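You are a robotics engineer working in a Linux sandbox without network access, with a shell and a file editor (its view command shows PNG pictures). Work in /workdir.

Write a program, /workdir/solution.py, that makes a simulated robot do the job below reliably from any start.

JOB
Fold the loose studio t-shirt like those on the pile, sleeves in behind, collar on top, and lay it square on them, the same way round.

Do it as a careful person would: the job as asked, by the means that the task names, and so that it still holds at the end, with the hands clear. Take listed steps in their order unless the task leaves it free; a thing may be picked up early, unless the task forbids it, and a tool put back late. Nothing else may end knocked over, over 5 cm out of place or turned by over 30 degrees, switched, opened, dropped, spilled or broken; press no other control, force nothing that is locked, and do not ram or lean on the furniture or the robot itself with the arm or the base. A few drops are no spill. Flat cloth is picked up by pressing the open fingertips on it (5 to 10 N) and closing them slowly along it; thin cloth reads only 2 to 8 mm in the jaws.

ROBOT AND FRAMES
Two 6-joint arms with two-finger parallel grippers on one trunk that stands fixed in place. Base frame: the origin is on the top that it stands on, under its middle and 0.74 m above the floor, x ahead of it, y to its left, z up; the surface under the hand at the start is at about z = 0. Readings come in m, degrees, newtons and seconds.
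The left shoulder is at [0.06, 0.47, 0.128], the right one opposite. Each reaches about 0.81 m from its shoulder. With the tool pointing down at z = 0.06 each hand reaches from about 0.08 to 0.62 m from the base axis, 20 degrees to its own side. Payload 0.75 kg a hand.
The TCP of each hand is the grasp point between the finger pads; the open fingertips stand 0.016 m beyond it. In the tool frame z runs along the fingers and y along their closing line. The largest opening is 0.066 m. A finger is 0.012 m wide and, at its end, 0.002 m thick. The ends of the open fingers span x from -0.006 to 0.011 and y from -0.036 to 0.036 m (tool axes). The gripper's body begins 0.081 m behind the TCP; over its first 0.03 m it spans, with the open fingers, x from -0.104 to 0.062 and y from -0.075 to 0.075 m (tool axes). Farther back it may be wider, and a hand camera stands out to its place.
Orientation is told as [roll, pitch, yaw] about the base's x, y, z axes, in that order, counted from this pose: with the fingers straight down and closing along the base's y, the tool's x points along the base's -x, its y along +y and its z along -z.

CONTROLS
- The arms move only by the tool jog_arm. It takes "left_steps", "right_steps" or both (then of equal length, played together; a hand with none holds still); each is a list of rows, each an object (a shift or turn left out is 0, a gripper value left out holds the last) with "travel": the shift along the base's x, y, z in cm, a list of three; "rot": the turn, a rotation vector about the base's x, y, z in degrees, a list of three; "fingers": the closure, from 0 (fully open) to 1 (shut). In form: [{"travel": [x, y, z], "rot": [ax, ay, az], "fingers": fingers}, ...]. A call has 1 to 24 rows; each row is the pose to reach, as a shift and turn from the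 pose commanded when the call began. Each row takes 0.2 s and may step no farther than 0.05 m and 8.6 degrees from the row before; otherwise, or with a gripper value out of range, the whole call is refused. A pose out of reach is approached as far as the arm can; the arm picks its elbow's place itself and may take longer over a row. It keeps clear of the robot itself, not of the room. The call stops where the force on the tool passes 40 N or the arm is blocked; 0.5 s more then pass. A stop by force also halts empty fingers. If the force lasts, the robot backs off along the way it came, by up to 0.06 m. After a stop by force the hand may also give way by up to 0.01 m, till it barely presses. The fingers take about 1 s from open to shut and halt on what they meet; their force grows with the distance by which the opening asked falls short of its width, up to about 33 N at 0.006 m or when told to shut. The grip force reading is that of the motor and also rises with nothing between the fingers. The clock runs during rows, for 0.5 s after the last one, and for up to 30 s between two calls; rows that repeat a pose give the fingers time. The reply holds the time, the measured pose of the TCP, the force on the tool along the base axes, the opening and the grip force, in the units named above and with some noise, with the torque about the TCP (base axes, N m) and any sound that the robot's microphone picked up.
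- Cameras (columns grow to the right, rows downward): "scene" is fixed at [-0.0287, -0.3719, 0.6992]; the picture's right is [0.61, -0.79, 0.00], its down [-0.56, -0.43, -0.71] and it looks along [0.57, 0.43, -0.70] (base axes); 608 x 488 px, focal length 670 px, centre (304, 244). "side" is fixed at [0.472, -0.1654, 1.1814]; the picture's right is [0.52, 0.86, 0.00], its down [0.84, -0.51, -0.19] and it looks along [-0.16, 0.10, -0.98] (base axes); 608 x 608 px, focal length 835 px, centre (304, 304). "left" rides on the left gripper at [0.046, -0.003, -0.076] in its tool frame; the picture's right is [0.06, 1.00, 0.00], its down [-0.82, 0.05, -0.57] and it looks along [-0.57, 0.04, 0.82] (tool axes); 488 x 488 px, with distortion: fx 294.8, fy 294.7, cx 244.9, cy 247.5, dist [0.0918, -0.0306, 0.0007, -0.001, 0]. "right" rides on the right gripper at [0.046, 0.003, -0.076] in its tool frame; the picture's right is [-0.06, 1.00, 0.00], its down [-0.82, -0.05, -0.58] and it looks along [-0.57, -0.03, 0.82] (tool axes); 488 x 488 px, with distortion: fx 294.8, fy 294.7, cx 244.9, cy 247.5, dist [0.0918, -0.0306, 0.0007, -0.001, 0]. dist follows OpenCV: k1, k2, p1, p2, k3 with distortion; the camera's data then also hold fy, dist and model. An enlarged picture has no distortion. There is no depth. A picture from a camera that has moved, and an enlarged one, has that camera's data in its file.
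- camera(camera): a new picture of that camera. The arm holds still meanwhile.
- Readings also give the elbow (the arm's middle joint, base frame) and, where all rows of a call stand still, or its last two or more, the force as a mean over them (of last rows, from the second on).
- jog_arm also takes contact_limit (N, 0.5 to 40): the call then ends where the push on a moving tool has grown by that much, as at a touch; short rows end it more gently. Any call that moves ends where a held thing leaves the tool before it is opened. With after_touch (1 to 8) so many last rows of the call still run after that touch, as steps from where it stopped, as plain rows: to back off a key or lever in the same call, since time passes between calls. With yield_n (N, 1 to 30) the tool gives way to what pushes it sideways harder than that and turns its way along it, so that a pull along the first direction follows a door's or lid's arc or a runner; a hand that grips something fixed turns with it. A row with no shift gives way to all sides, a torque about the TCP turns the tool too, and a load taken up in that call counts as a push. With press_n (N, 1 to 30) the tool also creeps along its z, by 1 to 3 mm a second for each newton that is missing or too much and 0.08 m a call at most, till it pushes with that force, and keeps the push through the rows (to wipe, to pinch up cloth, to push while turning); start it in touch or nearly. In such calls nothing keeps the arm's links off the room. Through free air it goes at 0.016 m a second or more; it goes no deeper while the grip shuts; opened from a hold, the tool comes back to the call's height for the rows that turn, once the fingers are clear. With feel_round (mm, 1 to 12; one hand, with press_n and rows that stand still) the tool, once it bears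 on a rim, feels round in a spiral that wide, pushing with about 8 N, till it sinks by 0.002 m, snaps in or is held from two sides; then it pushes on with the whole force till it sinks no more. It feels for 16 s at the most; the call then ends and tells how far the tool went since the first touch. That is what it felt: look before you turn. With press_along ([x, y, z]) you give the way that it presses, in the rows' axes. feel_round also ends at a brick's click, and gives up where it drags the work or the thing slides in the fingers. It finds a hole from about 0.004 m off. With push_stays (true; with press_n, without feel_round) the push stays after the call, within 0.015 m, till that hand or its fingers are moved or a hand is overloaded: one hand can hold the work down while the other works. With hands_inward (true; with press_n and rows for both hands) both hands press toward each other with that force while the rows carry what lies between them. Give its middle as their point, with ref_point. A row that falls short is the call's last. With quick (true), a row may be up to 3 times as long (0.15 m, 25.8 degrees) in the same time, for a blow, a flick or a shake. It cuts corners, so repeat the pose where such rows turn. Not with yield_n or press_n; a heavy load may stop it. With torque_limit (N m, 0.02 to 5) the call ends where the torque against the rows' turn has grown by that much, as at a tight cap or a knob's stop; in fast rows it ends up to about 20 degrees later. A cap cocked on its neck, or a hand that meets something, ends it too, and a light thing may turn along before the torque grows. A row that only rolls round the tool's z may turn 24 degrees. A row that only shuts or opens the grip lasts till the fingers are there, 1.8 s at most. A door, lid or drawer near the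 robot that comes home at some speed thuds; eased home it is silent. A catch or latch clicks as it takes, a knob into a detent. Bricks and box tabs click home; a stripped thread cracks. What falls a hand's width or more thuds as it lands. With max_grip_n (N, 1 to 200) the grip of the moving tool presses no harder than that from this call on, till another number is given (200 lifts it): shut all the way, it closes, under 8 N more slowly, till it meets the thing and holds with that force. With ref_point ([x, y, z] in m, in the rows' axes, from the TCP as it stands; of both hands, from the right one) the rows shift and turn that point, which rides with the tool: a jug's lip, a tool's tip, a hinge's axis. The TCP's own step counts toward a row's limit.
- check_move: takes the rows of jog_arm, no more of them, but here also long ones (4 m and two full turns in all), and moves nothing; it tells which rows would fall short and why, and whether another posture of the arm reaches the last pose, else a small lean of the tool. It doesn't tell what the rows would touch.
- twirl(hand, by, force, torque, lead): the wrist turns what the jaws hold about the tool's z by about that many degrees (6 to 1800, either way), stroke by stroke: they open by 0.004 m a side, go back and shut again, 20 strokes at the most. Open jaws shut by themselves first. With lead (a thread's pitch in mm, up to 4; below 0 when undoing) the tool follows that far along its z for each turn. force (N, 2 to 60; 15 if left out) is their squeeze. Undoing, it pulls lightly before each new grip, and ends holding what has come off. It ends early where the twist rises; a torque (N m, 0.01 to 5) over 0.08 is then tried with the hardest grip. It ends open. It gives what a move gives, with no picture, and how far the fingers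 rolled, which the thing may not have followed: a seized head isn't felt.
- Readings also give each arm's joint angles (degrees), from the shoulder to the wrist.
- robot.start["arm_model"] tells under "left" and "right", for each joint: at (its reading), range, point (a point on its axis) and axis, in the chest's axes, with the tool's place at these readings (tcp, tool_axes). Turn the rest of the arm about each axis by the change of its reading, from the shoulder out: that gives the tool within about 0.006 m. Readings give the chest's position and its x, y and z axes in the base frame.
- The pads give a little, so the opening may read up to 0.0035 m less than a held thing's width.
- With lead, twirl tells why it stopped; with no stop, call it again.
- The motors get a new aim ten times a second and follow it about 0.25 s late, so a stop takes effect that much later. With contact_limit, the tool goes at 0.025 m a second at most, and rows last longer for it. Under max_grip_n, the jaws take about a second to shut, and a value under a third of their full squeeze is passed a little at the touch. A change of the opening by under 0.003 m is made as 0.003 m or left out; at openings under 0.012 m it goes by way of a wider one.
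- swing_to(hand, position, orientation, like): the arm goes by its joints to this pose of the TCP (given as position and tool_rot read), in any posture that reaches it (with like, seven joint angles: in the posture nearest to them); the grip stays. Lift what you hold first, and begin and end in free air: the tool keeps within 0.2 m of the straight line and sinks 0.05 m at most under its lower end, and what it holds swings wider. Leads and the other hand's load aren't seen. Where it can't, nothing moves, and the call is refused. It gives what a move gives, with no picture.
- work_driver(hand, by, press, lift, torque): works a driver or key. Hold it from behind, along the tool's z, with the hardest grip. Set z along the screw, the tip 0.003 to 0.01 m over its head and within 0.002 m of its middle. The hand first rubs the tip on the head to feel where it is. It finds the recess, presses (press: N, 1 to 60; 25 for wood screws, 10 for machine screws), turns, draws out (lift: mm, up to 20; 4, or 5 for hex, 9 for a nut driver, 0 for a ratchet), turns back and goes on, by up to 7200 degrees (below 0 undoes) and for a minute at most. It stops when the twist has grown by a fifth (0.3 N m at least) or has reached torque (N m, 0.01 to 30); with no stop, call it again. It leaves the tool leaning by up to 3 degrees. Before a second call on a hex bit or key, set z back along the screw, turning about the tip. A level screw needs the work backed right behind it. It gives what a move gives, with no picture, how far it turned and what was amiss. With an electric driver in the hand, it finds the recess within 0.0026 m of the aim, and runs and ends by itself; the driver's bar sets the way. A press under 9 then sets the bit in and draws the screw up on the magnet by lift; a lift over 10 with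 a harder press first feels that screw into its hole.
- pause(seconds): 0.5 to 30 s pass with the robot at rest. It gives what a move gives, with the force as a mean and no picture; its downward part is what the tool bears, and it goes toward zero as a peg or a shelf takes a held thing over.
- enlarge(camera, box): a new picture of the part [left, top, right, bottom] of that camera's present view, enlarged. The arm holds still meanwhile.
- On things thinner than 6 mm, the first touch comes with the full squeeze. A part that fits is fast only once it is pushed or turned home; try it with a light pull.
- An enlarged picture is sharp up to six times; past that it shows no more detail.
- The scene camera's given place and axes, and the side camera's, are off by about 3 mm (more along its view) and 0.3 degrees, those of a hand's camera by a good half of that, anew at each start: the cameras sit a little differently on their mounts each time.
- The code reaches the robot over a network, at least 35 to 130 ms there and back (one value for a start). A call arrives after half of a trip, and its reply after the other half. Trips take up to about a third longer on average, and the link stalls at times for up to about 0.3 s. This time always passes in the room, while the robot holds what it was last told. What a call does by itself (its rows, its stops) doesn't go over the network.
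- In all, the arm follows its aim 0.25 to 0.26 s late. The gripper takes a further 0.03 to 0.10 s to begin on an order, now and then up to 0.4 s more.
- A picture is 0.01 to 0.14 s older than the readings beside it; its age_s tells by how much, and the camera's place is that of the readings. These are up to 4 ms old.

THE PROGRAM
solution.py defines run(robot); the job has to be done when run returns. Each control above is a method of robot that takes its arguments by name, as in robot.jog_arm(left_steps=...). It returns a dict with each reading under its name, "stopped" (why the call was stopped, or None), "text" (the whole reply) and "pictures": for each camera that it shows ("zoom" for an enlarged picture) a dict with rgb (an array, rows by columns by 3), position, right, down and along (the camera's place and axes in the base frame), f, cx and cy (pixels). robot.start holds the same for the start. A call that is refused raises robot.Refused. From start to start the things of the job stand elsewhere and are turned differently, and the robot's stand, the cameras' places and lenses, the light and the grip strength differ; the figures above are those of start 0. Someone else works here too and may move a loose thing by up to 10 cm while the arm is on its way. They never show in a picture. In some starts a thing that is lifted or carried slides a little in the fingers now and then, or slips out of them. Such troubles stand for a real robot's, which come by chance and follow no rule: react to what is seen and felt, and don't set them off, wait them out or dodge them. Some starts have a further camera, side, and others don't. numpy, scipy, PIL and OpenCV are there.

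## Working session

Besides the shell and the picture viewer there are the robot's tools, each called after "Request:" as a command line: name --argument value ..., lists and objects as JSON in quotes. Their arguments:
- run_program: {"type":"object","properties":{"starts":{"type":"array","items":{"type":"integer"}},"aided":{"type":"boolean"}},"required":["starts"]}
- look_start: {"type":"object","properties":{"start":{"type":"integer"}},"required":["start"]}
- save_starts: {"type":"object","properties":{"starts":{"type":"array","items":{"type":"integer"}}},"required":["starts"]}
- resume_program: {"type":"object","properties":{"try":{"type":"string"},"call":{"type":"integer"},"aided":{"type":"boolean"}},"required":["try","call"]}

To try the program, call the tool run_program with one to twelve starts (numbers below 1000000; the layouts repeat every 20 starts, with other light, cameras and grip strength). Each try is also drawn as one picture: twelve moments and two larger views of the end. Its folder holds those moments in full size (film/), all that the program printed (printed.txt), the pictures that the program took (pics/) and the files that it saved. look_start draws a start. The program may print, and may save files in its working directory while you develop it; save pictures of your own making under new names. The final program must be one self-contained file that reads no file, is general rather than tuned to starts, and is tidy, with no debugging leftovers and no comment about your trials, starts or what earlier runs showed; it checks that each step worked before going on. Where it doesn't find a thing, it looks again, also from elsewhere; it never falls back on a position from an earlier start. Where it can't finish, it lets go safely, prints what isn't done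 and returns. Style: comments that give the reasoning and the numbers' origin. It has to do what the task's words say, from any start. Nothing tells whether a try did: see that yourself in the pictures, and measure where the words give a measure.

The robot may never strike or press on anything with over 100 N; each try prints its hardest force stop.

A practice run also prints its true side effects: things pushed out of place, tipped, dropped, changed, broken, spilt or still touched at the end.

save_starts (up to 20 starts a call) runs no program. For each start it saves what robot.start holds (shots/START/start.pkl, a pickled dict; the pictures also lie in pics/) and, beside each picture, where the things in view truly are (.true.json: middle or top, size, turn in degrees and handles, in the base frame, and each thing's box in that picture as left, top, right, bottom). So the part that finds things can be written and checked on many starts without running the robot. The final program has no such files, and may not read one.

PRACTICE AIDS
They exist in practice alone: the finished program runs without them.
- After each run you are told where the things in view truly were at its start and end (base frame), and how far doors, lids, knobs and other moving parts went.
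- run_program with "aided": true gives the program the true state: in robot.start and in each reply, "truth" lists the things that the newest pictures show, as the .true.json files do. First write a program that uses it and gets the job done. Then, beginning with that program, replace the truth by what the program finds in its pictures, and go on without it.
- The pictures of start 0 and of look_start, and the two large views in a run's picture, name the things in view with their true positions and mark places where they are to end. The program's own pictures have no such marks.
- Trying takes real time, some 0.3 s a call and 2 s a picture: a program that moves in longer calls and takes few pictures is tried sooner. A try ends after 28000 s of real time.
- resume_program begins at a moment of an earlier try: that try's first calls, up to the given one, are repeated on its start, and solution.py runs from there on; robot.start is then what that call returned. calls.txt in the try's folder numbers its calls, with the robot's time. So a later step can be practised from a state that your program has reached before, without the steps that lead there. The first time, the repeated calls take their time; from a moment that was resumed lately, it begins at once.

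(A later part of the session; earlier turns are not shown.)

```bash
cd /workdir/dev && sed -n 700,940p /workdir/solution.py; awk 'length>120' /workdir/solution.py | wc -l; cat uv.py
```

```text
            others = [p for p in (*pieces, self.pile) if p is not piece]
            if self.eyes.agreement(views, piece, others, unseen=1) < 0.45:
                hands.move(shifted(grips, 0.16 * UP))
                raise Again('something was moved')
        self.taken = grips
        if hands.pinch(grips, gap) < least:
            raise Again('the pinch was too thin')
        touched = {h: hands.tip(h)[0] for h in grips}
        self.taken = {h: (np.r_[touched[h][:2], tip[2]], rot) for h, (tip, rot) in grips.items()}
        hands.holding = set(grips)
        hands.move(shifted(self.taken, 0.04 * UP))
        if min(hands.width(h) for h in grips) < 0.7 * least:
            raise Again('layers slipped out of the pinch')
        return touched

    def let_go(self, gap, *ways):
        """Open the hands that are at the cloth and take them away through ways."""
        self.hands.holding = set()
        self.hands.fingers(self.taken, gap)
        self.taken = {}
        for way in ways:
            self.hands.move(way, step=0.04, free=way is ways[-1])

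    def put_back(self):
        """Break off: lay down what is still held where it was taken, and lift the hands clear."""
        hands, taken = self.hands, self.taken
        if taken:
            lifted, hands.holding = hands.holding, set()
            if lifted and any(hands.width(h) > EMPTY for h in taken):
                hands.move(shifted(taken, 0.04 * UP), shifted(taken, 0.008 * UP), free=False)
            self.let_go(0.05, shifted({h: hands.tip(h) for h in taken}, 0.12 * UP))

    # ---- the steps

    def bring_nearer(self, shirt):
        """Draw the flat shirt toward the left arm till that hand can pinch upright. Gives whether it was drawn.

        A slanted pinch at the hem leaves its corner sticking out of the folds.
        """
        hands = self.hands
        # Drawn by the sleeve and the hem on the side that leads, the shirt stays flat.
        tips = {'left': shirt.at(0.095, 0.185, 0.002), 'right': shirt.at(-0.175, 0.12, 0.002)}
        toward = axes(heading_of(hands.arm['left'].shoulder - tips['right']))[0]
        cuff = np.array([shirt.at(0.1, 0.238), shirt.at(0.018, 0.187)])
        draw, pin = 0, shirt.at(*PINS['left'], 0.002)
        for farther in (0.04, 0.055, 0.07):
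            heading, lean = hands.arm['left'].grip(pin + draw * toward, shirt.heading)
            upright = heading == shirt.heading and lean <= 0
            if upright or self.pile.distance(cuff + farther * toward).min() < 0.02:
                break
            draw = farther
        if not draw:
            return False
        grips = {h: (tip, tool(*hands.arm[h].grip(tip, shirt.heading))) for h, tip in tips.items()}
        hands.move(shifted(grips, 0.18 * UP), step=0.045)
        self.take(grips, 0.036, 0.0015, [shirt])
        end = shifted(self.taken, (draw - 0.01) * toward)       # the pinch and the lift make up the rest
        hands.move(shifted(end, 0.04 * UP), shifted(end, 0.006 * UP), free=False)
        self.let_go(0.04, shifted(end, 0.12 * UP))
        hands.move({'right': PARK['right']}, step=0.045)
        return True

    def fold_sides(self, attempt):
        """Fold both sides with their sleeves in behind, leaving a strip at STRIP_PLACE with its collar ahead."""
        hands = self.hands
        shirt = self.find_shirt()
        self.find_pile(shirt)
        if self.bring_nearer(shirt):
            shirt = self.find_shirt()
        slants = {h: hands.arm[h].grip(shirt.at(*PINS[h], 0.002), shirt.heading) for h in HANDS}
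        # Jaws that close at a slant are set farther in, so that both fingertips stay on the cloth.
        inward = {h: SIDE[h] * PIN_GAP / 4 * abs(np.sin(np.radians(slants[h][0] - shirt.heading))) for h in HANDS}
        grips = {h: (shirt.at(*PINS[h], 0.002) + inward[h] * shirt.along, tool(*slants[h])) for h in HANDS}
        # The right hand comes in from its own side, clear of the left one.
        hands.move({h: (p + 0.18 * UP - 0.04 * (h == 'right') * shirt.across, r) for h, (p, r) in grips.items()},
                   step=0.045)
        taken = self.take(grips, PIN_GAP + 0.004 * attempt, 0.0024, [shirt])
        # The hands keep the fold line between them just taut.
        pins = {h: shirt.local(taken[h])[0] + inward[h] - SIDE[h] * 0.002 for h in HANDS}
        # Pressed on the flat shirt a hand reads 0.005 m high. Half of any difference is an error of its height,
        # which would shift the fold line; the other half is the joints' give.
        raised = {h: np.clip((taken[h][2] - 0.005) / 2, -0.004, 0.004) for h in HANDS}

        def held(places, share=1.0):
            """The hands with their pins at places (across, up), that share of the way from the shirt to the strip."""
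            centre = shirt.centre + share * (STRIP_PLACE - shirt.centre)
            along, across = axes((1 - share) * shirt.heading)
            way = {}
            for h, (side, z) in zip(HANDS, places):
                heading, lean = slants[h][0] - share * shirt.heading, slants[h][1]
                rot = tool(heading, lean)
                if h == 'left':     # leaned toward its own shoulder, it reaches the far end of the swing
                    rot = turn(-18 * share * along) @ tool(heading, lean * (1 - share))
                way[h] = (centre + pins[h] * along + side * across + (z + raised[h]) * UP, rot)
            return way
        # From 0.35 m up the right sleeve, 0.31 m from the pins, hangs free.
        hands.move(*[held([(PINS[h][1] + share * (0.095 - PINS[h][1]), z) for h in HANDS], share)
                     for share, z in ((0.3, 0.142), (0.6, 0.222), (0.85, 0.292), (1, 0.35))], step=0.04)
        hands.fingers(HANDS, None, None, None)      # the cloth stops swaying
        swing = [held(places) for places in zip(*SWING.values())]
        # Each halt lets the hands learn their miss, which changes as the joints reverse.
        for leg in (swing[:2], swing[2:OUTWARD], swing[OUTWARD:-1]):
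            hands.move(*leg)
        hands.move(swing[-1], free=False)
        # Leaving outward draws the pleats open.
        self.let_go(0.03, held([(0.088, 0.047), (0.08, 0.047)]), held([(0.1, 0.112), (0.085, 0.112)]))
        self.fold = Piece(STRIP, [*STRIP_PLACE[:2], 0, *STRIP.size])

    def fold_in_half(self, attempt):
        """Fold the strip's hem half under its collar half, leaving a packet at PACKET_PLACE."""
        hands = self.hands
        strip, outline = self.find_fold(0.48)
        # Each attempt takes the edges at a slightly different place. All layers there read 0.005 m or more.
        shift, inset, least = [(0, 0.021, 0.005), (-0.008, 0.026, 0.0044), (0.008, 0.018, 0.003),
                               (0, 0.024, 0.003)][attempt]
        # The collar half is made a little the longer one, so that it covers the hem.
        ahead = shift - 0.004
        # The right flap is the wider and the lowest layer; it is caught more surely farther from the edge.
        insets = {'left': inset, 'right': inset + 0.009}
        # The jaws close along the strip; leaning outward keeps the two hands' bodies apart.
        grips = {h: (strip.at(ahead, edge_at(strip, outline, ahead, SIDE[h]) - SIDE[h] * insets[h], 0.006),
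                     tool(strip.heading - 90 * SIDE[h], 33)) for h in HANDS}
        hands.move({h: (strip.at(ahead, SIDE[h] * 0.19, 0.16), grips[h][1]) for h in HANDS}, step=0.045)
        taken = self.take(grips, 0.06, least, [strip])
        middle = (taken['left'] + taken['right']) / 2 * [1, 1, 0]
        reach = np.linalg.norm((taken['left'] - taken['right'])[:2]) / 2
        # Turned like the pile as far as both arms can, but never to the right, which would swing the right flap open.
        heading = np.clip(self.pile.heading, 0, 20)

        def held(ahead, z, roll=0, share=1.0, out=0.003):
            """The hands with the fold so far ahead of the packet's middle and so high, pulling outward by out."""
            yaw = share * (heading - strip.heading)
            along, across = axes(strip.heading + yaw)
            centre = middle + share * (PACKET_PLACE - middle) + ahead * along + z * UP
            return {h: (centre + SIDE[h] * (reach + out) * across, turn(-roll * across) @ turn(yaw * UP) @ grips[h][1])
                    for h in HANDS}
        # Forward at a low slope first, so that the hem half closes on the sleeves before they can droop, and up
        # till both halves just hang free. Then back and down on an arc, so that the two ends land together and
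        # the cloth is laid out taut from them.
        hands.move(held(0.07, 0.085, share=0.3), held(0.16, 0.125, share=0.6), held(0.23, 0.17), held(0.2, 0.215))
        hands.move(held(0.175, 0.185), held(0.1, 0.155, 4), held(0.02, 0.11, 9), held(-0.06, 0.042, 12),
                   step=0.049, free=False)
        # The fingers leave backward, which draws the pleat out into a plain fold.
        self.let_go(0.03, held(-0.11, 0.047, 12), held(-0.11, 0.087, 12, out=0.017), held(-0.11, 0.152, 12, out=0.1))
        self.fold = Piece(PACKET, [*PACKET_PLACE[:2], heading, *PACKET.size])

    def lay_on_pile(self, attempt):
        """Tow the packet by its left edge up onto the pile, which is beyond the right hand's reach."""
        hands = self.hands
        packet, outline = self.find_fold(0.4)
        self.span = np.ptp(outline[:, 1])
        self.find_pile(packet)
        pile = self.pile
        # A towed packet swings in behind the hand, so the pinch lies on the line of the tow through its middle.
        slant = 0.7 * np.clip(wrap(heading_of(pile.centre - packet.centre) - heading_of(pile.across)), -20, 45)
        ahead = 0.002 - (packet.width / 2 - INSET) * np.tan(np.radians(slant))
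        aside = edge_at(packet, outline, ahead, 1) - INSET
        # The slight lean puts the outer fingertip on the top while the inner one is on the packet.
        tip, rot = packet.at(ahead, aside, 0.006), turn(-5 * packet.along) @ tool(packet.heading)
        hands.move({'left': (tip + 0.18 * UP, rot)}, step=0.045)
        self.take({'left': (tip, rot)}, OPEN, 0.005 - 0.0007 * attempt, [packet, pile])
        # The heavier collar end lags by some 2.5 degrees and 0.004 m.
        onward = axes(pile.heading + slant + 2.5)[1]
        end = pile.at(ahead + 0.004, aside - GATHER)

        def held(short, z):
            return {'left': (end - short * onward + z * UP, turn((pile.heading - packet.heading) * UP) @ rot)}
        try:
            # High enough to ride over the pile's edge, low enough for the packet to keep its shape.
            hands.move(held(0.2, 0.075), held(0.13, 0.098), held(0.07, 0.11), held(0.03, 0.11), held(0.005, 0.085),
                       held(0, 0.06), step=0.04, free=False)
        except Again:
            # A packet that slipped out well over the pile is left to the centring.
            if pile.distance(hands.tip('left')[0][None])[0] > -0.04:
                raise
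        self.let_go(0.05, held(-0.02, 0.07), held(-0.02, 0.12))

    def centre_on_pile(self, attempt):
        """If the packet overhangs one side of the pile by nearly the tolerance, draw it over by its other edge."""
        hands, pile = self.hands, self.pile
        outline = self.stack_outline()
        ahead, farthest = outline[np.abs(outline[:, 1]).argmax()]
        side = -np.sign(farthest)
        # The other edge shows against the top only where it overhangs too; else it follows from the packet's width.
        other = (side * outline[:, 1]).max()
        other = other if other > PILE_HALF[1] + 0.007 else self.span - abs(farthest)
        shift = (abs(farthest) - other) / 2
        if abs(farthest) < PILE_HALF[1] + 0.8 * TOLERANCE or shift < 0.012:
            return
        tip = pile.at(np.clip(ahead / 2, -0.03, 0.03), side * (other - 0.008 - INSET), PILE_TOP + 0.006)
        grip = {'left': (tip, turn(-5 * side * pile.along) @ tool(*hands.arm['left'].grip(tip, pile.heading)))}
        hands.move(shifted(grip, 0.14 * UP), step=0.045)
        self.take(grip, OPEN, 0.003)
        end = shifted(grip, side * (shift - 0.03) * pile.across)        # the pinch and the lift make up the rest
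        hands.move(shifted(end, (0.03 + 0.4 * shift) * UP), shifted(end, 0.013 * UP), free=False)
        end = shifted(end, side * 0.02 * pile.across)
        self.let_go(0.05, shifted(end, 0.023 * UP), shifted(end, 0.08 * UP))

    def smooth(self, attempt):
        """Pat the shirt down to the thickness of those under it with the open fingertips."""
        pile = self.pile
        rot = tool(*self.hands.arm['left'].grip(pile.at(0, 0, PILE_TOP), pile.heading))
        spots = [(0.04, 0.04), (-0.01, 0.04), (-0.06, 0.04), (-0.06, -0.04), (-0.01, -0.04), (0.04, -0.04)]
        ways = [{'left': (pile.at(*spot, PILE_TOP + z), rot)} for spot in spots for z in (0.06, 0.012, 0.012, 0.06)]
        self.hands.move(shifted(ways[0], 0.04 * UP), step=0.045, gap=0.05)
        self.hands.move(*ways, step=0.025)

    def do(self):
        for step in (self.fold_sides, self.fold_in_half, self.lay_on_pile, self.centre_on_pile, self.smooth):
            for attempt in range(ATTEMPTS):
                try:
                    step(attempt)
                    break
                except Again as reason:
                    if attempt == ATTEMPTS - 1:
                        raise
                    print('Trying again:', reason)
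                    self.put_back()
        beyond = (np.abs(self.stack_outline()).max(0) - PILE_HALF).max()
        if beyond > TOLERANCE:
            raise Trouble(f'the stack stands out by {100 * beyond:.1f} cm from where the pile lay')


def run(robot):
    job = Job(robot)
    try:
        job.do()
    except (Trouble, robot.Refused) as trouble:
        print('Not done:', trouble)
        try:
            job.put_back()
        except (Trouble, robot.Refused):
            job.hands.fingers(HANDS, OPEN)
0
# uv.py RUN starts : last look of an unaided run; the arm's bias is fitted on earlier looks with the TRUE shirt and pile places
import sys, os, importlib.util
from common import *
open('/workdir/dev/_mp.py','w').write(open('/workdir/dev/m2.py').read()+open('/workdir/dev/p2.py').read())
spec=importlib.util.spec_from_file_location('sol','/workdir/dev/_mp.py'); S=importlib.util.module_from_spec(spec); spec.loader.exec_module(S)
pre=sys.argv[1]; starts=sys.argv[2].split(','); n=int(os.environ.get('N',400)); half=0.15; per=int(os.environ.get('PER',4))
NECK={}
if os.path.exists('ends.txt'):
    for l in open('ends.txt'):
        a=l.split()
        if a: NECK[a[0]]=np.array(a[1:],float).reshape(-1,2)
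def one(s):
    d=f'/workdir/runs/{pre}_start{s}'; fs=sorted(glob.glob(d+'/pics/*.png'),key=lambda f:int(os.path.basename(f).split('_')[0]))
    st,sh,pls=load(int(s)%20); t=pls[-1]; pile=S.Piece(S.PILE,[*t['centre'][:2],(t['yaw']+180)%180-90,*S.PILE.size])
    o,u,_=frame(sh); shirt=S.Piece(S.FLAT,[*(o+0.1995*u),S.heading_of(u),*S.FLAT.size])
    class R: start=st
    H=S.Hands(R); E=S.Eyes(R,H); p0=st['pictures']['left']; tcp,rot=H.read('left'); A=np.array([p0[k] for k in ('right','down','along')]).T
    mR=rot.T@A; mp=rot.T@(np.array(p0['position'])-tcp)
    def view(f):
        p=loadpic(f); r=np.array([p[k] for k in ('right','down','along')]).T@mR.T; c=p['position']-r@mp; q=H.angles('left')
        for w in S.between({0:(tcp,rot)},{0:(c,r)},0.02): q=H.arm['left'].follow(q,*w[0])
        return S.View('left',p,q)
    sc=[i for i,f in enumerate(fs) if 'scene' in f]; early=[f for f in fs[:sc[2]] if 'left' in f]
    bare=[f for f in fs[sc[-2]:sc[-1]] if 'left' in f][-1:]; last=[f for f in fs if 'left' in f][-1]
    V=[view(f) for f in early+bare]; E.aim(V[1],shirt)
    E.fit(V,[shirt,pile],cameras=['left'],doubt=(2e-4,2e-4,0.05)); E.fit(V,[shirt,pile],cameras=['left'],doubt=(2e-4,2e-4,0.05))
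    w=view(last); pl,fr=E.stand(w); p=loadpic(last); p.update(position=pl,right=fr[:,0],down=fr[:,1],along=fr[:,2])
    im=ortho(p,pile.centre[:2],pile.along[:2],pile.across[:2],(-half,half),(-half,half),2*half/n,0.055)[:n,:n,::-1].copy()
    im=np.clip(im*(225/np.percentile(im,90)),0,255).astype(np.uint8)
    px=lambda a,b:(int(n/2-b*n/2/half),int(n/2-a*n/2/half))
    cv2.rectangle(im,px(0.0995,0.09),px(-0.0995,-0.09),(0,200,0),1); cv2.rectangle(im,px(0.1245,0.115),px(-0.1245,-0.115),(0,0,255),1)
    txt=''
    if s in NECK:
        q=pile.local(np.c_[NECK[s],np.zeros(len(NECK[s]))]); cv2.circle(im,px(*q[1]),4,(0,255,255),2); txt='true middle, neck %s'%np.round(1000*q).astype(int).tolist()
    to=pile.local(pl[None])[0]; to=0.03*to/np.linalg.norm(to); cv2.arrowedLine(im,(35,n-35),(int(35-to[1]*900),int(n-35-to[0]*900)),(0,0,255),1)
    cv2.putText(im,f'{s} tilt {np.degrees(np.arccos(S.unit(pl-pile.at(0,0,0.055))[2])):.0f}',(4,16),0,0.55,(0,0,255),1)
    o=E.outline([w],S.Piece(S.STACK,pile.values),rim=0.15)
    return im,f"{s} outline back/front/left/right {np.round(1000*np.array([o[:,0].min(),o[:,0].max(),o[:,1].max(),o[:,1].min()])).astype(int)} {txt}"
from multiprocessing import Pool
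with Pool(4) as P: out=P.map(one,starts)
ims=[a for a,_ in out]; print('\n'.join(b for _,b in out))
while len(ims)%per: ims.append(ims[0]*0)
cv2.imwrite('/workdir/view/m.png',np.vstack([np.hstack(ims[i:i+per]) for i in range(0,len(ims),per)]))
```

Request:
run_program --starts '[5000,5001,5002,5003,5004,5005,5006,5007,5008,5009,5010,5011]'

```text
start 5000: the program ran to its end; ended at 150 s after 102 calls; force stops 0; side effects: none; picture: runs/059_start5000/film.png
truly, at the start (base frame, m): blue studio t-shirt middle [0.431, -0.164, 0.002], its own corners (two of the hem, then the upper outer ends) [[0.192, -0.079, 0.002], [0.279, -0.367, 0.002], [0.595, -0.355, 0.003], [0.462, 0.086, 0.003]], the middle of its top edge [0.604, -0.112, 0.002], 100% lying open; folded blue t-shirt middle [0.231, 0.238, 0.03], turned -111.0 degrees; folded blue t-shirt middle [0.231, 0.229, 0.01], turned -114.0 degrees
truly, at the end (base frame, m): blue studio t-shirt middle [0.224, 0.251, 0.053], its own corners (two of the hem, then the upper outer ends) [[0.309, 0.28, 0.046], [0.293, 0.195, 0.048], [0.269, 0.29, 0.053], [0.263, 0.186, 0.058]], the middle of its top edge [0.314, 0.201, 0.042], 28% lying open; folded blue t-shirt middle [0.231, 0.238, 0.03], turned -111.0 degrees; folded blue t-shirt middle [0.231, 0.229, 0.01], turned -114.0 degrees

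start 5001: the program ran to its end; ended at 111 s after 81 calls; force stops 0; side effects: none; picture: runs/059_start5001/film.png
truly, at the start (base frame, m): blue studio t-shirt middle [0.427, -0.1, 0.002], its own corners (two of the hem, then the upper outer ends) [[0.212, 0.036, 0.002], [0.233, -0.264, 0.003], [0.544, -0.322, 0.003], [0.512, 0.137, 0.003]], the middle of its top edge [0.607, -0.087, 0.002], 100% lying open; folded blue t-shirt middle [0.249, 0.219, 0.03], turned -107.0 degrees; folded blue t-shirt middle [0.249, 0.21, 0.01], turned -110.0 degrees
truly, at the end (base frame, m): blue studio t-shirt middle [0.235, 0.219, 0.053], its own corners (two of the hem, then the upper outer ends) [[0.338, 0.276, 0.049], [0.295, 0.13, 0.046], [0.306, 0.203, 0.047], [0.297, 0.192, 0.052]], the middle of its top edge [0.329, 0.217, 0.042], 29% lying open; folded blue t-shirt middle [0.249, 0.219, 0.03], turned -107.0 degrees; folded blue t-shirt middle [0.249, 0.21, 0.01], turned -110.0 degrees

start 5002: the program ran to its end; ended at 123 s after 81 calls; force stops 0; side effects: none; picture: runs/059_start5002/film.png
truly, at the start (base frame, m): blue studio t-shirt middle [0.302, -0.11, 0.002], its own corners (two of the hem, then the upper outer ends) [[0.106, 0.053, 0.002], [0.088, -0.248, 0.002], [0.388, -0.346, 0.003], [0.417, 0.113, 0.003]], the middle of its top edge [0.482, -0.121, 0.002], 100% lying open; folded blue t-shirt middle [0.308, 0.332, 0.03], turned -111.0 degrees; folded blue t-shirt middle [0.307, 0.323, 0.01], turned -113.0 degrees
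truly, at the end (base frame, m): blue studio t-shirt middle [0.299, 0.328, 0.054], its own corners (two of the hem, then the upper outer ends) [[0.396, 0.348, 0.048], [0.361, 0.251, 0.048], [0.354, 0.304, 0.046], [0.34, 0.284, 0.052]], the middle of its top edge [0.397, 0.298, 0.043], 29% lying open; folded blue t-shirt middle [0.308, 0.332, 0.03], turned -111.0 degrees; folded blue t-shirt middle [0.307, 0.323, 0.01], turned -113.0 degrees

start 5003: the program ran to its end; ended at 109 s after 79 calls; force stops 0; side effects: none; picture: runs/059_start5003/film.png
truly, at the start (base frame, m): blue studio t-shirt middle [0.431, -0.099, 0.002], its own corners (two of the hem, then the upper outer ends) [[0.215, 0.037, 0.002], [0.237, -0.264, 0.002], [0.548, -0.321, 0.003], [0.515, 0.138, 0.003]], the middle of its top edge [0.61, -0.085, 0.002], 100% lying open; folded blue t-shirt middle [0.255, 0.233, 0.03], turned -102.0 degrees; folded blue t-shirt middle [0.257, 0.225, 0.01], turned -104.0 degrees
truly, at the end (base frame, m): blue studio t-shirt middle [0.247, 0.241, 0.052], its own corners (two of the hem, then the upper outer ends) [[0.325, 0.29, 0.042], [0.322, 0.187, 0.045], [0.309, 0.257, 0.056], [0.297, 0.19, 0.055]], the middle of its top edge [0.339, 0.225, 0.043], 28% lying open; folded blue t-shirt middle [0.255, 0.233, 0.03], turned -102.0 degrees; folded blue t-shirt middle [0.257, 0.225, 0.01], turned -104.0 degrees

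start 5004: the program ran to its end; ended at 114 s after 81 calls; force stops 0; side effects: none; picture: runs/059_start5004/film.png
truly, at the start (base frame, m): blue studio t-shirt middle [0.379, -0.144, 0.002], its own corners (two of the hem, then the upper outer ends) [[0.163, -0.008, 0.002], [0.185, -0.309, 0.002], [0.496, -0.366, 0.003], [0.463, 0.093, 0.003]], the middle of its top edge [0.558, -0.13, 0.002], 100% lying open; folded blue t-shirt middle [0.168, 0.162, 0.03], turned -70.0 degrees; folded blue t-shirt middle [0.175, 0.161, 0.01], turned -73.0 degrees
truly, at the end (base frame, m): blue studio t-shirt middle [0.159, 0.165, 0.054], its own corners (two of the hem, then the upper outer ends) [[0.22, 0.236, 0.043], [0.251, 0.175, 0.045], [0.177, 0.225, 0.064], [0.22, 0.129, 0.059]], the middle of its top edge [0.258, 0.186, 0.044], 26% lying open; folded blue t-shirt middle [0.168, 0.162, 0.03], turned -70.0 degrees; folded blue t-shirt middle [0.175, 0.161, 0.01], turned -73.0 degrees

start 5005: the program ran to its end; ended at 119 s after 79 calls; force stops 0; side effects: none; picture: runs/059_start5005/film.png
truly, at the start (base frame, m): blue studio t-shirt middle [0.42, -0.084, 0.002], its own corners (two of the hem, then the upper outer ends) [[0.2, 0.045, 0.002], [0.232, -0.255, 0.002], [0.544, -0.302, 0.003], [0.496, 0.156, 0.003]], the middle of its top edge [0.599, -0.065, 0.002], 100% lying open; folded blue t-shirt middle [0.248, 0.261, 0.03], turned -86.0 degrees; folded blue t-shirt middle [0.255, 0.255, 0.01], turned -89.0 degrees
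truly, at the end (base frame, m): blue studio t-shirt middle [0.241, 0.262, 0.054], its own corners (two of the hem, then the upper outer ends) [[0.309, 0.295, 0.045], [0.335, 0.227, 0.045], [0.253, 0.319, 0.063], [0.304, 0.22, 0.056]], the middle of its top edge [0.343, 0.248, 0.042], 25% lying open; folded blue t-shirt middle [0.248, 0.261, 0.03], turned -86.0 degrees; folded blue t-shirt middle [0.255, 0.255, 0.01], turned -89.0 degrees

start 5006: the program ran to its end; ended at 134 s after 81 calls; force stops 0; side effects: none; picture: runs/059_start5006/film.png
truly, at the start (base frame, m): blue studio t-shirt middle [0.32, -0.099, 0.002], its own corners (two of the hem, then the upper outer ends) [[0.107, 0.04, 0.002], [0.124, -0.261, 0.003], [0.434, -0.323, 0.003], [0.407, 0.137, 0.003]], the middle of its top edge [0.5, -0.088, 0.002], 100% lying open; folded blue t-shirt middle [0.148, 0.265, 0.03], turned -81.0 degrees; folded blue t-shirt middle [0.155, 0.263, 0.01], turned -84.0 degrees
truly, at the end (base frame, m): blue studio t-shirt middle [0.151, 0.264, 0.054], its own corners (two of the hem, then the upper outer ends) [[0.229, 0.306, 0.05], [0.229, 0.232, 0.049], [0.199, 0.291, 0.047], [0.22, 0.247, 0.051]], the middle of its top edge [0.252, 0.268, 0.039], 28% lying open; folded blue t-shirt middle [0.148, 0.265, 0.03], turned -81.0 degrees; folded blue t-shirt middle [0.155, 0.263, 0.01], turned -84.0 degrees

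start 5007: the program ran to its end; ended at 143 s after 102 calls; force stops 0; side effects: none; picture: runs/059_start5007/film.png
truly, at the start (base frame, m): blue studio t-shirt middle [0.412, -0.194, 0.002], its own corners (two of the hem, then the upper outer ends) [[0.19, -0.07, 0.002], [0.227, -0.369, 0.002], [0.54, -0.41, 0.003], [0.483, 0.046, 0.003]], the middle of its top edge [0.591, -0.172, 0.002], 100% lying open; folded blue t-shirt middle [0.419, 0.239, 0.03], turned -92.0 degrees; folded blue t-shirt middle [0.425, 0.232, 0.01], turned -95.0 degrees
truly, at the end (base frame, m): blue studio t-shirt middle [0.41, 0.238, 0.052], its own corners (two of the hem, then the upper outer ends) [[0.495, 0.301, 0.045], [0.486, 0.19, 0.045], [0.459, 0.262, 0.046], [0.48, 0.208, 0.047]], the middle of its top edge [0.512, 0.223, 0.042], 29% lying open; folded blue t-shirt middle [0.419, 0.239, 0.03], turned -92.0 degrees; folded blue t-shirt middle [0.425, 0.232, 0.01], turned -95.0 degrees

start 5008: the program ran to its end; ended at 122 s after 81 calls; force stops 0; side effects: none; picture: runs/059_start5008/film.png
truly, at the start (base frame, m): blue studio t-shirt middle [0.369, -0.095, 0.002], its own corners (two of the hem, then the upper outer ends) [[0.148, 0.03, 0.002], [0.183, -0.269, 0.002], [0.496, -0.312, 0.003], [0.442, 0.145, 0.003]], the middle of its top edge [0.548, -0.074, 0.002], 100% lying open; folded blue t-shirt middle [0.274, 0.321, 0.03], turned -95.0 degrees; folded blue t-shirt middle [0.279, 0.314, 0.01], turned -97.0 degrees
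truly, at the end (base frame, m): blue studio t-shirt middle [0.266, 0.321, 0.052], its own corners (two of the hem, then the upper outer ends) [[0.362, 0.362, 0.043], [0.345, 0.263, 0.045], [0.325, 0.329, 0.046], [0.316, 0.283, 0.053]], the middle of its top edge [0.366, 0.323, 0.042], 29% lying open; folded blue t-shirt middle [0.274, 0.321, 0.03], turned -95.0 degrees; folded blue t-shirt middle [0.279, 0.314, 0.01], turned -97.0 degrees

start 5009: the program ran to its end; ended at 161 s after 102 calls; force stops 0; side effects: none; picture: runs/059_start5009/film.png
truly, at the start (base frame, m): blue studio t-shirt middle [0.426, -0.149, 0.002], its own corners (two of the hem, then the upper outer ends) [[0.196, -0.039, 0.002], [0.252, -0.335, 0.002], [0.568, -0.357, 0.003], [0.482, 0.096, 0.003]], the middle of its top edge [0.603, -0.116, 0.002], 100% lying open; folded blue t-shirt middle [0.37, 0.262, 0.03], turned -85.0 degrees; folded blue t-shirt middle [0.377, 0.257, 0.01], turned -87.0 degrees
truly, at the end (base frame, m): blue studio t-shirt middle [0.358, 0.255, 0.054], its own corners (two of the hem, then the upper outer ends) [[0.445, 0.31, 0.045], [0.444, 0.19, 0.045], [0.394, 0.295, 0.058], [0.392, 0.196, 0.061]], the middle of its top edge [0.459, 0.257, 0.042], 27% lying open; folded blue t-shirt middle [0.37, 0.262, 0.03], turned -85.0 degrees; folded blue t-shirt middle [0.377, 0.257, 0.01], turned -87.0 degrees

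start 5010: the program ran to its end; ended at 154 s after 102 calls; force stops 0; side effects: none; picture: runs/059_start5010/film.png
truly, at the start (base frame, m): blue studio t-shirt middle [0.42, -0.146, 0.002], its own corners (two of the hem, then the upper outer ends) [[0.193, -0.032, 0.002], [0.242, -0.328, 0.002], [0.557, -0.357, 0.003], [0.481, 0.097, 0.003]], the middle of its top edge [0.597, -0.116, 0.002], 100% lying open; folded blue t-shirt middle [0.24, 0.257, 0.03], turned -55.0 degrees; folded blue t-shirt middle [0.247, 0.251, 0.01], turned -58.0 degrees
truly, at the end (base frame, m): blue studio t-shirt middle [0.232, 0.25, 0.052], its own corners (two of the hem, then the upper outer ends) [[0.278, 0.356, 0.051], [0.338, 0.225, 0.048], [0.228, 0.311, 0.053], [0.303, 0.249, 0.053]], the middle of its top edge [0.311, 0.314, 0.042], 29% lying open; folded blue t-shirt middle [0.24, 0.257, 0.03], turned -55.0 degrees; folded blue t-shirt middle [0.247, 0.251, 0.01], turned -58.0 degrees

start 5011: the program ran to its end; ended at 146 s after 100 calls; force stops 0; side effects: none; picture: runs/059_start5011/film.png
truly, at the start (base frame, m): blue studio t-shirt middle [0.427, -0.15, 0.002], its own corners (two of the hem, then the upper outer ends) [[0.212, -0.014, 0.002], [0.233, -0.314, 0.003], [0.544, -0.372, 0.003], [0.512, 0.087, 0.003]], the middle of its top edge [0.607, -0.137, 0.002], 100% lying open; folded blue t-shirt middle [0.325, 0.23, 0.03], turned -65.0 degrees; folded blue t-shirt middle [0.332, 0.229, 0.01], turned -67.0 degrees
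truly, at the end (base frame, m): blue studio t-shirt middle [0.311, 0.239, 0.052], its own corners (two of the hem, then the upper outer ends) [[0.378, 0.317, 0.046], [0.401, 0.23, 0.047], [0.337, 0.288, 0.054], [0.385, 0.232, 0.055]], the middle of its top edge [0.402, 0.279, 0.042], 28% lying open; folded blue t-shirt middle [0.325, 0.23, 0.03], turned -65.0 degrees; folded blue t-shirt middle [0.332, 0.229, 0.01], turned -67.0 degrees
```

```bash
cd /workdir/dev && cp /workdir/solution.py final_059.py && cat >> ends.txt <<E
5000 0.224 0.251 0.314 0.201
5001 0.235 0.219 0.329 0.217
5002 0.299 0.328 0.397 0.298
5003 0.247 0.241 0.339 0.225
5004 0.159 0.165 0.258 0.186
5005 0.241 0.262 0.343 0.248
5006 0.151 0.264 0.252 0.268
5007 0.41 0.238 0.512 0.223
5008 0.266 0.321 0.366 0.323
5009 0.358 0.255 0.459 0.257
5010 0.232 0.25 0.311 0.314
5011 0.311 0.239 0.402 0.279
E
cat /workdir/runs/059_start*/printed.txt; OMP_NUM_THREADS=1 python3 uv.py 059 5000,5001,5002,5003,5004,5005,5006,5007,5008,5009,5010,5011
```

```text
5000 outline back/front/left/right [-96  80  93 -89] true middle, neck [[-11, 10], [91, -5]]
5001 outline back/front/left/right [ -98   90   93 -107] true middle, neck [[-13, -4], [77, 21]]
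5002 outline back/front/left/right [ -97   92   76 -105] true middle, neck [[-7, -7], [95, 0]]
5003 outline back/front/left/right [-95  82  99 -91] true middle, neck [[-9, 6], [84, 10]]
5004 outline back/front/left/right [-90  93  88 -77] true middle, neck [[-7, 6], [93, -8]]
5005 outline back/front/left/right [-93  93  82 -82] true middle, neck [[-7, 1], [94, -20]]
5006 outline back/front/left/right [-96  92  82 -99] true middle, neck [[3, -1], [103, -13]]
5007 outline back/front/left/right [-107   96   90 -102] true middle, neck [[-9, -1], [94, -13]]
5008 outline back/front/left/right [-96  86  95 -98] true middle, neck [[-8, -1], [91, 10]]
5009 outline back/front/left/right [-107   99   78  -99] true middle, neck [[-13, -6], [88, -13]]
5010 outline back/front/left/right [-108   74   91  -93] true middle, neck [[-11, -1], [91, 6]]
5011 outline back/front/left/right [-91  91 102 -77] true middle, neck [[-9, 14], [90, 12]]
```

View /workdir/view/m.png

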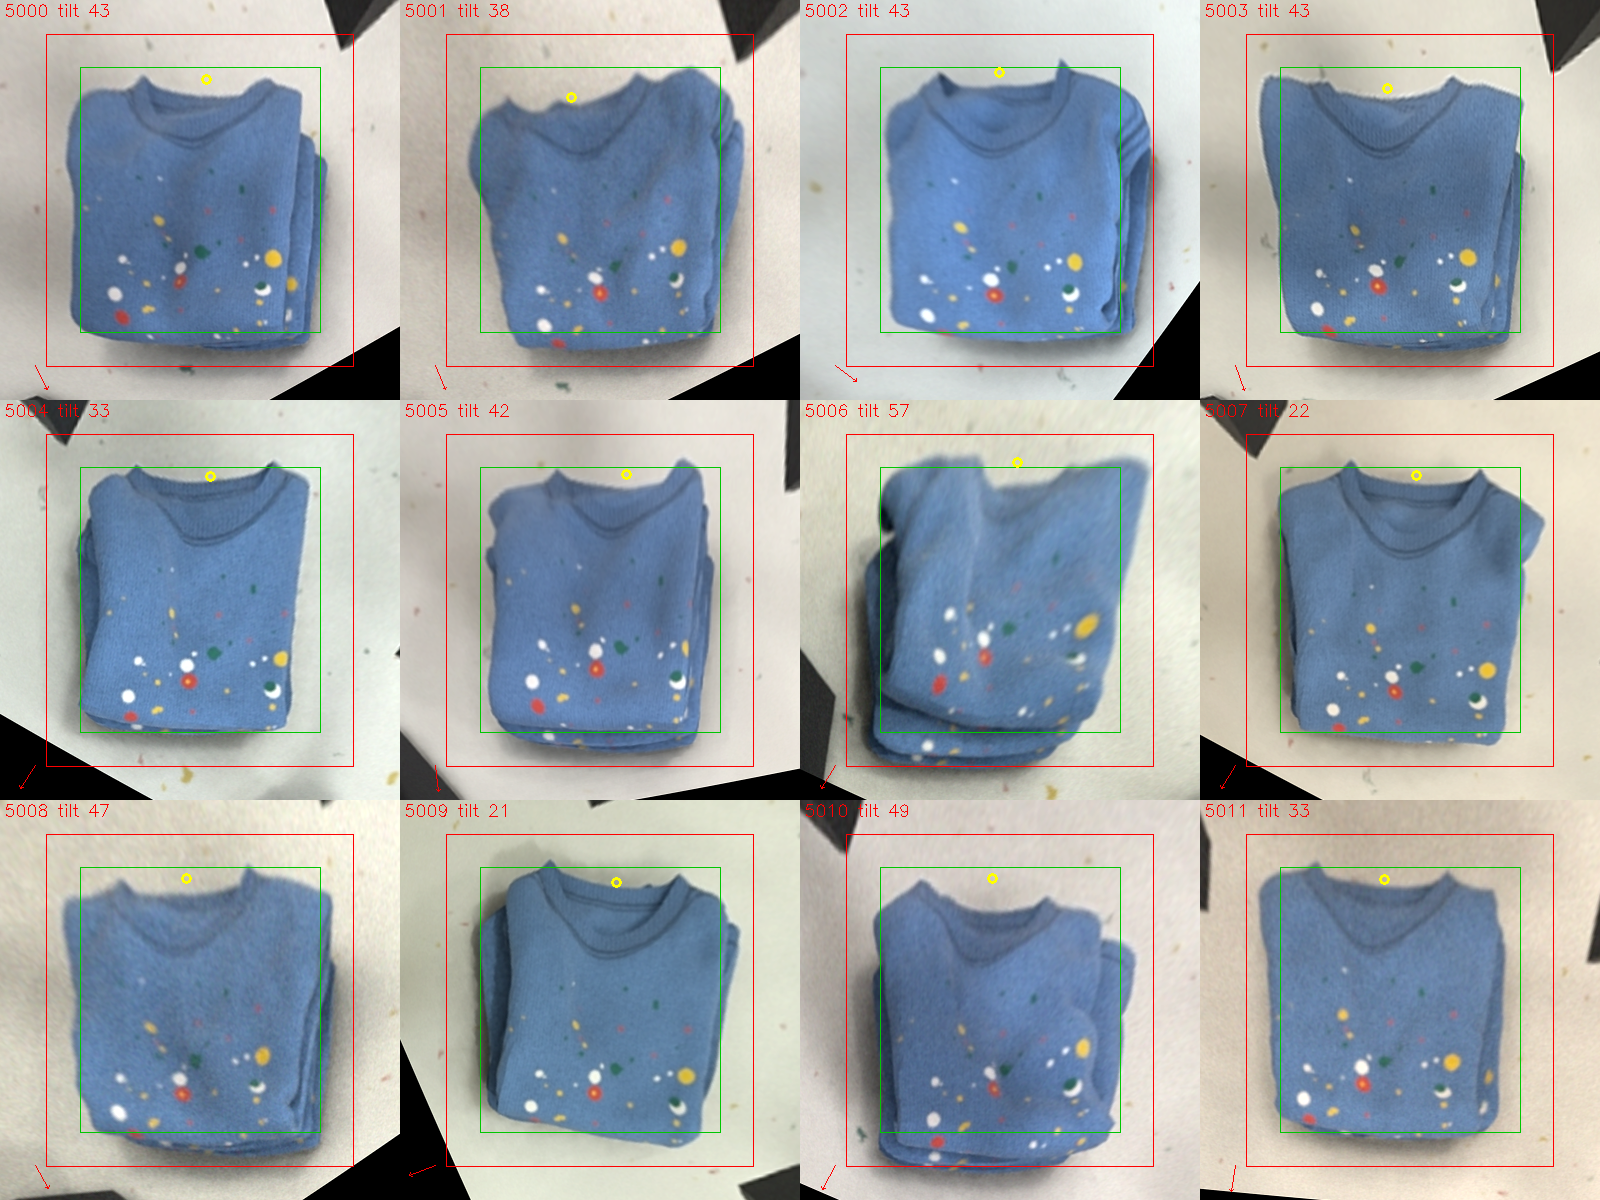

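```bash
cd /workdir/runs/059_start5006; ls . film pics; cat /workdir/dev/seq.py
```

```text
.:
calls.txt
film
film.png
pics
printed.txt
solution.py

film:
00_0s.png
01_9s.png
02_15s.png
03_32s.png
04_46s.png
05_53s.png
06_71s.png
07_80s.png
08_91s.png
09_109s.png
10_125s.png
11_134s.png

pics:
000_left.json
000_left.png
000_right.json
000_right.png
000_scene.json
000_scene.png
000_side.json
000_side.png
002_left.json
002_left.png
003_scene.json
003_scene.png
004_side.json
004_side.png
006_right.json
006_right.png
007_left.json
007_left.png
010_left.json
010_left.png
012_left.json
012_left.png
016_scene.json
016_scene.png
017_side.json
017_side.png
038_left.json
038_left.png
039_scene.json
039_scene.png
040_side.json
040_side.png
042_right.json
042_right.png
046_scene.json
046_scene.png
047_side.json
047_side.png
064_left.json
064_left.png
065_scene.json
065_scene.png
066_side.json
066_side.png
068_right.json
068_right.png
071_left.json
071_left.png
074_scene.json
074_scene.png
075_side.json
075_side.png
090_left.json
090_left.png
097_left.json
097_left.png
# seq.py RUN starts: strip, packet and the looks at the stack, cropped
import sys
from common import *
rows=[]
for s in sys.argv[2].split(','):
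    d=f'/workdir/runs/{sys.argv[1]}_start{s}'; fs=sorted(glob.glob(d+'/pics/*.png'),key=lambda f:int(os.path.basename(f).split('_')[0]))
    k=max(i for i,f in enumerate(fs) if 'scene' in f); L=[f for f in fs[k:] if 'left' in f]; R=[f for f in fs if 'right' in f][-2:]
    row=[]
    for f in R+L[:1]+L[-1:]:
        im=cv2.imread(f); b=(im[...,0].astype(int)-im[...,2]>30); n,l,st,c=cv2.connectedComponentsWithStats(b.astype(np.uint8))
        k=1+np.argmin([np.linalg.norm(c[i]-[244,230])-min(st[i,4],8000)*0.02 for i in range(1,n)]); x,y=c[k]
        w=300 if f==R[0] else 240
        im=cv2.resize(cv2.getRectSubPix(im,(w,w),(float(x),float(y))),(400,400),interpolation=cv2.INTER_CUBIC)[::-1,::-1]
        im=np.clip(im*(225/np.percentile(im,90)),0,255).astype(np.uint8).copy(); cv2.putText(im,s+' '+os.path.basename(f),(4,16),0,0.5,(0,0,255),1); row.append(im)
    rows.append(np.hstack(row))
cv2.imwrite('/workdir/view/m.png',np.vstack(rows))
```

View /workdir/runs/059_start5006/film.png

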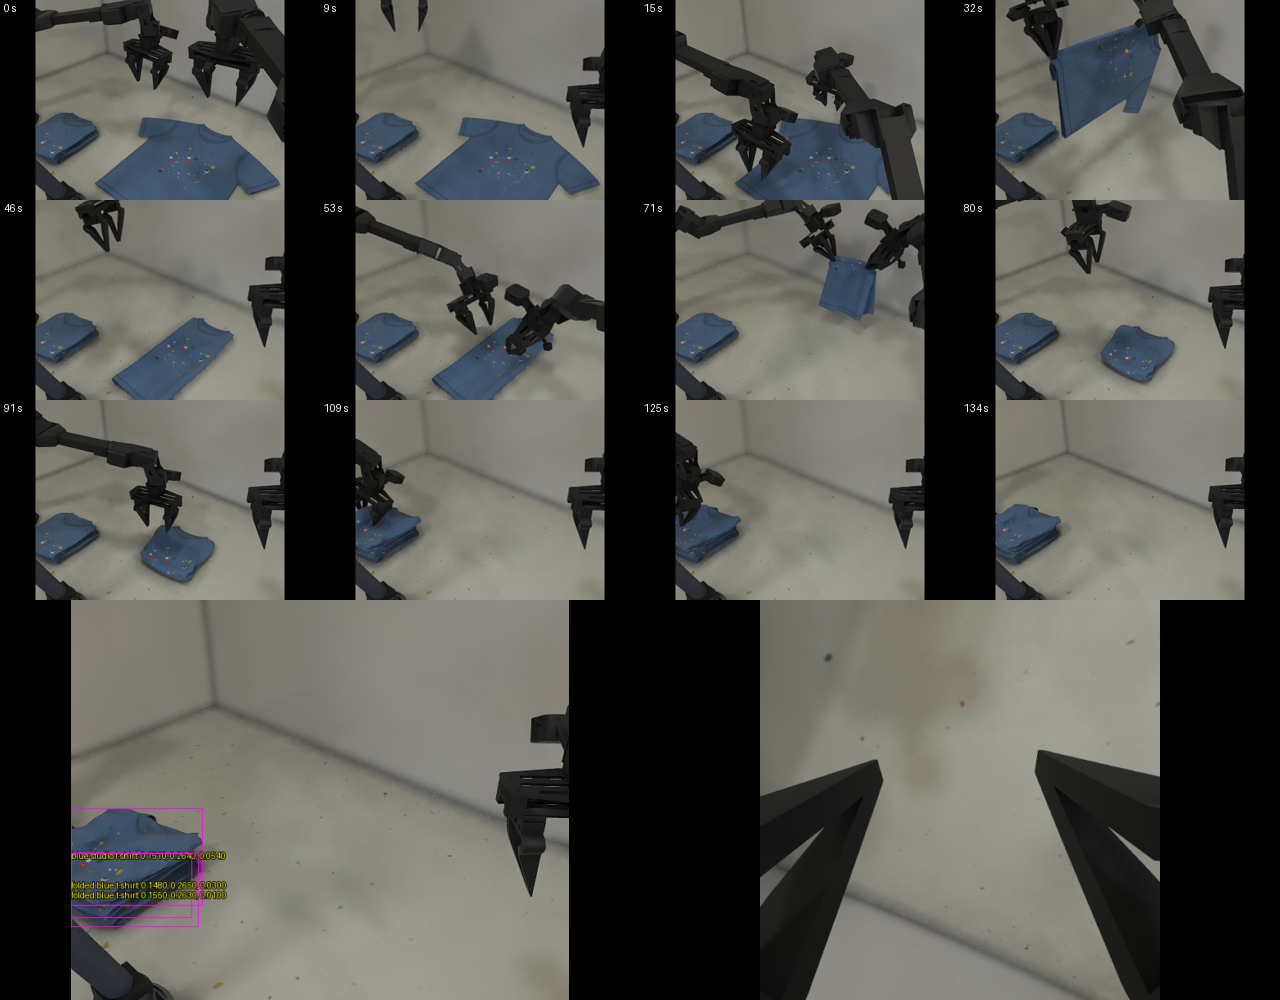

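```bash
cd /workdir/dev && cat > es.py <<'E'
# es.py RUN starts: the stack in the last film frame (scene camera), enlarged
import sys, glob, cv2, numpy as np
ims=[]
for s in sys.argv[2].split(','):
    f=sorted(glob.glob(f'/workdir/runs/{sys.argv[1]}_start{s}/film/*.png'))[-1]
    im=cv2.imread(f); b=(im[...,0].astype(int)-im[...,2]>22)&(im[...,0]>70); n,l,st,c=cv2.connectedComponentsWithStats(b.astype(np.uint8))
    k=1+np.argmax(st[1:,4]); x,y=c[k]
    im=cv2.resize(cv2.getRectSubPix(im,(220,190),(float(x),float(y))),(440,380),interpolation=cv2.INTER_CUBIC)
    im=np.clip(im*(225/np.percentile(im,90)),0,255).astype(np.uint8).copy(); cv2.putText(im,s,(4,16),0,0.5,(0,0,255),1); ims.append(im)
while len(ims)%4: ims.append(ims[0]*0)
cv2.imwrite('/workdir/view/m.png',np.vstack([np.hstack(ims[i:i+4]) for i in range(0,len(ims),4)]))
E
python3 es.py 059 5000,5001,5002,5003,5004,5005,5006,5007,5008,5009,5010,5011
```

```text
(no output)
```

View /workdir/view/m.png

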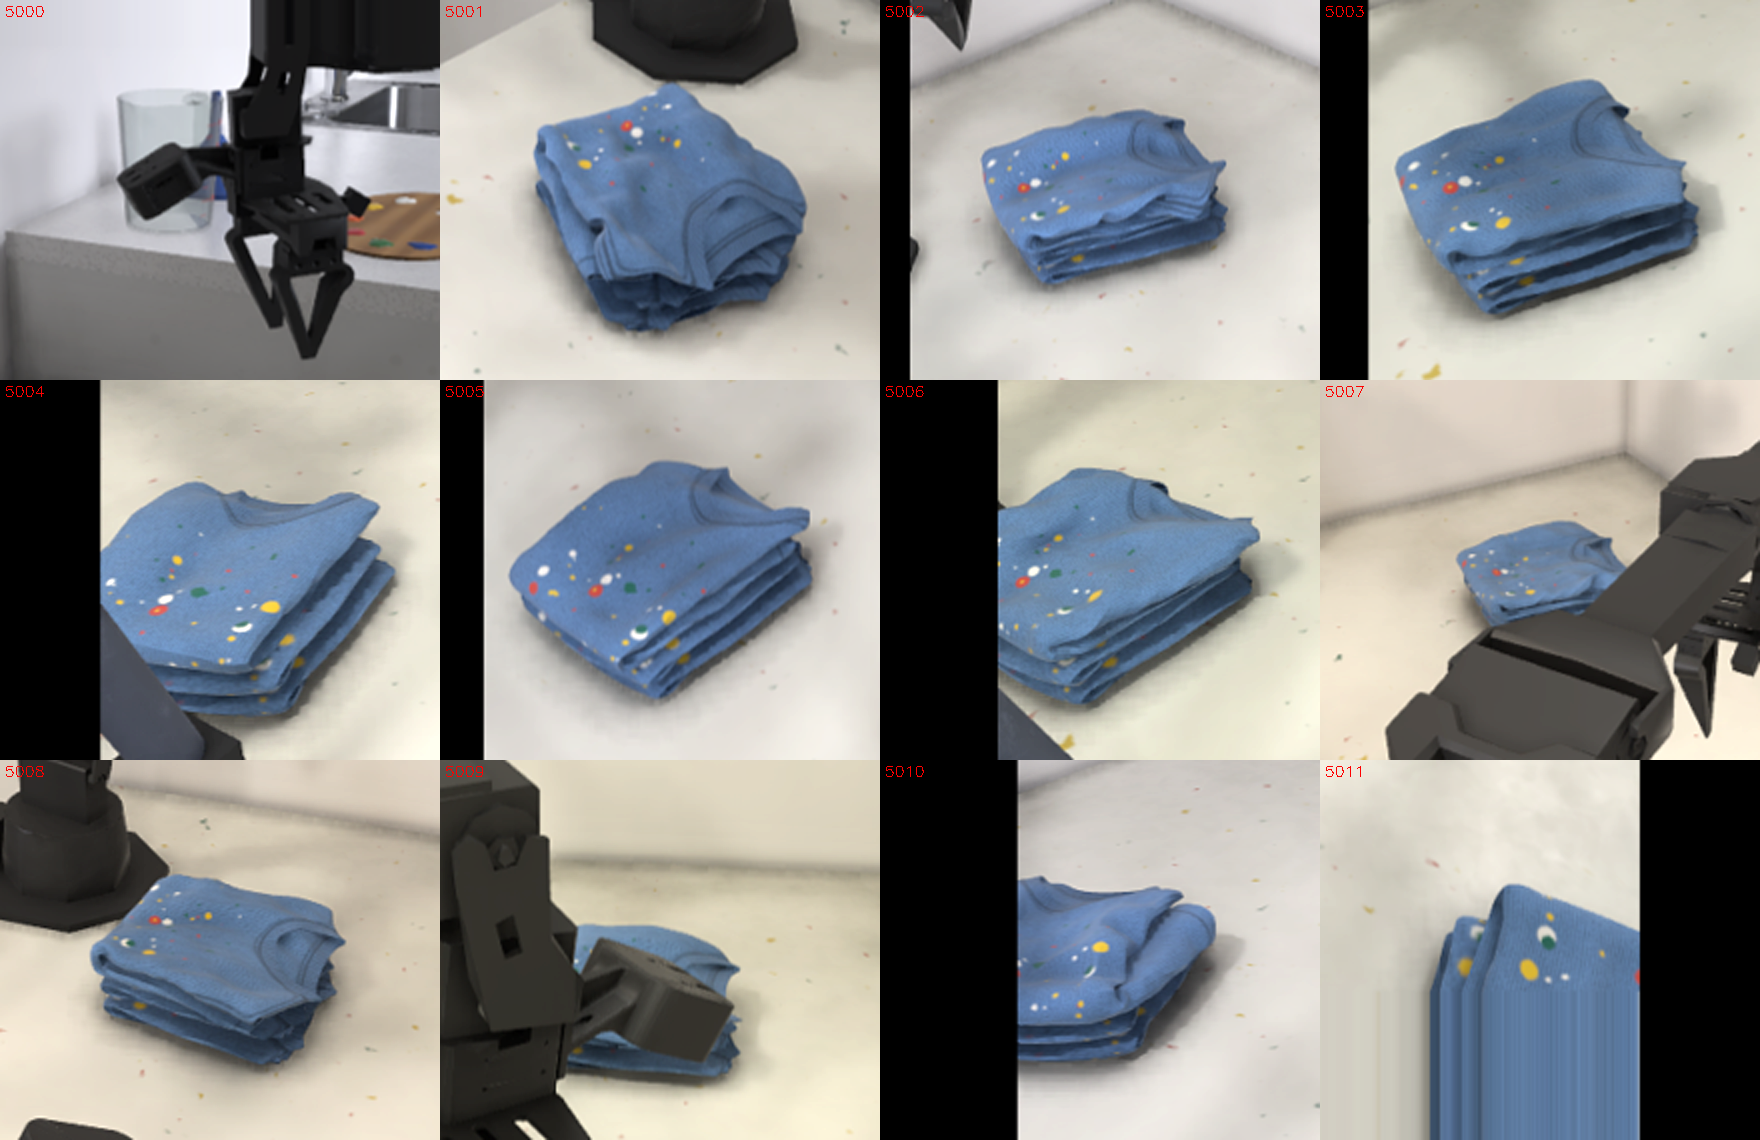

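```bash
cd /workdir/dev && python3 seq.py 059 5010,5001,5002,5007
```

```text
(no output)
```

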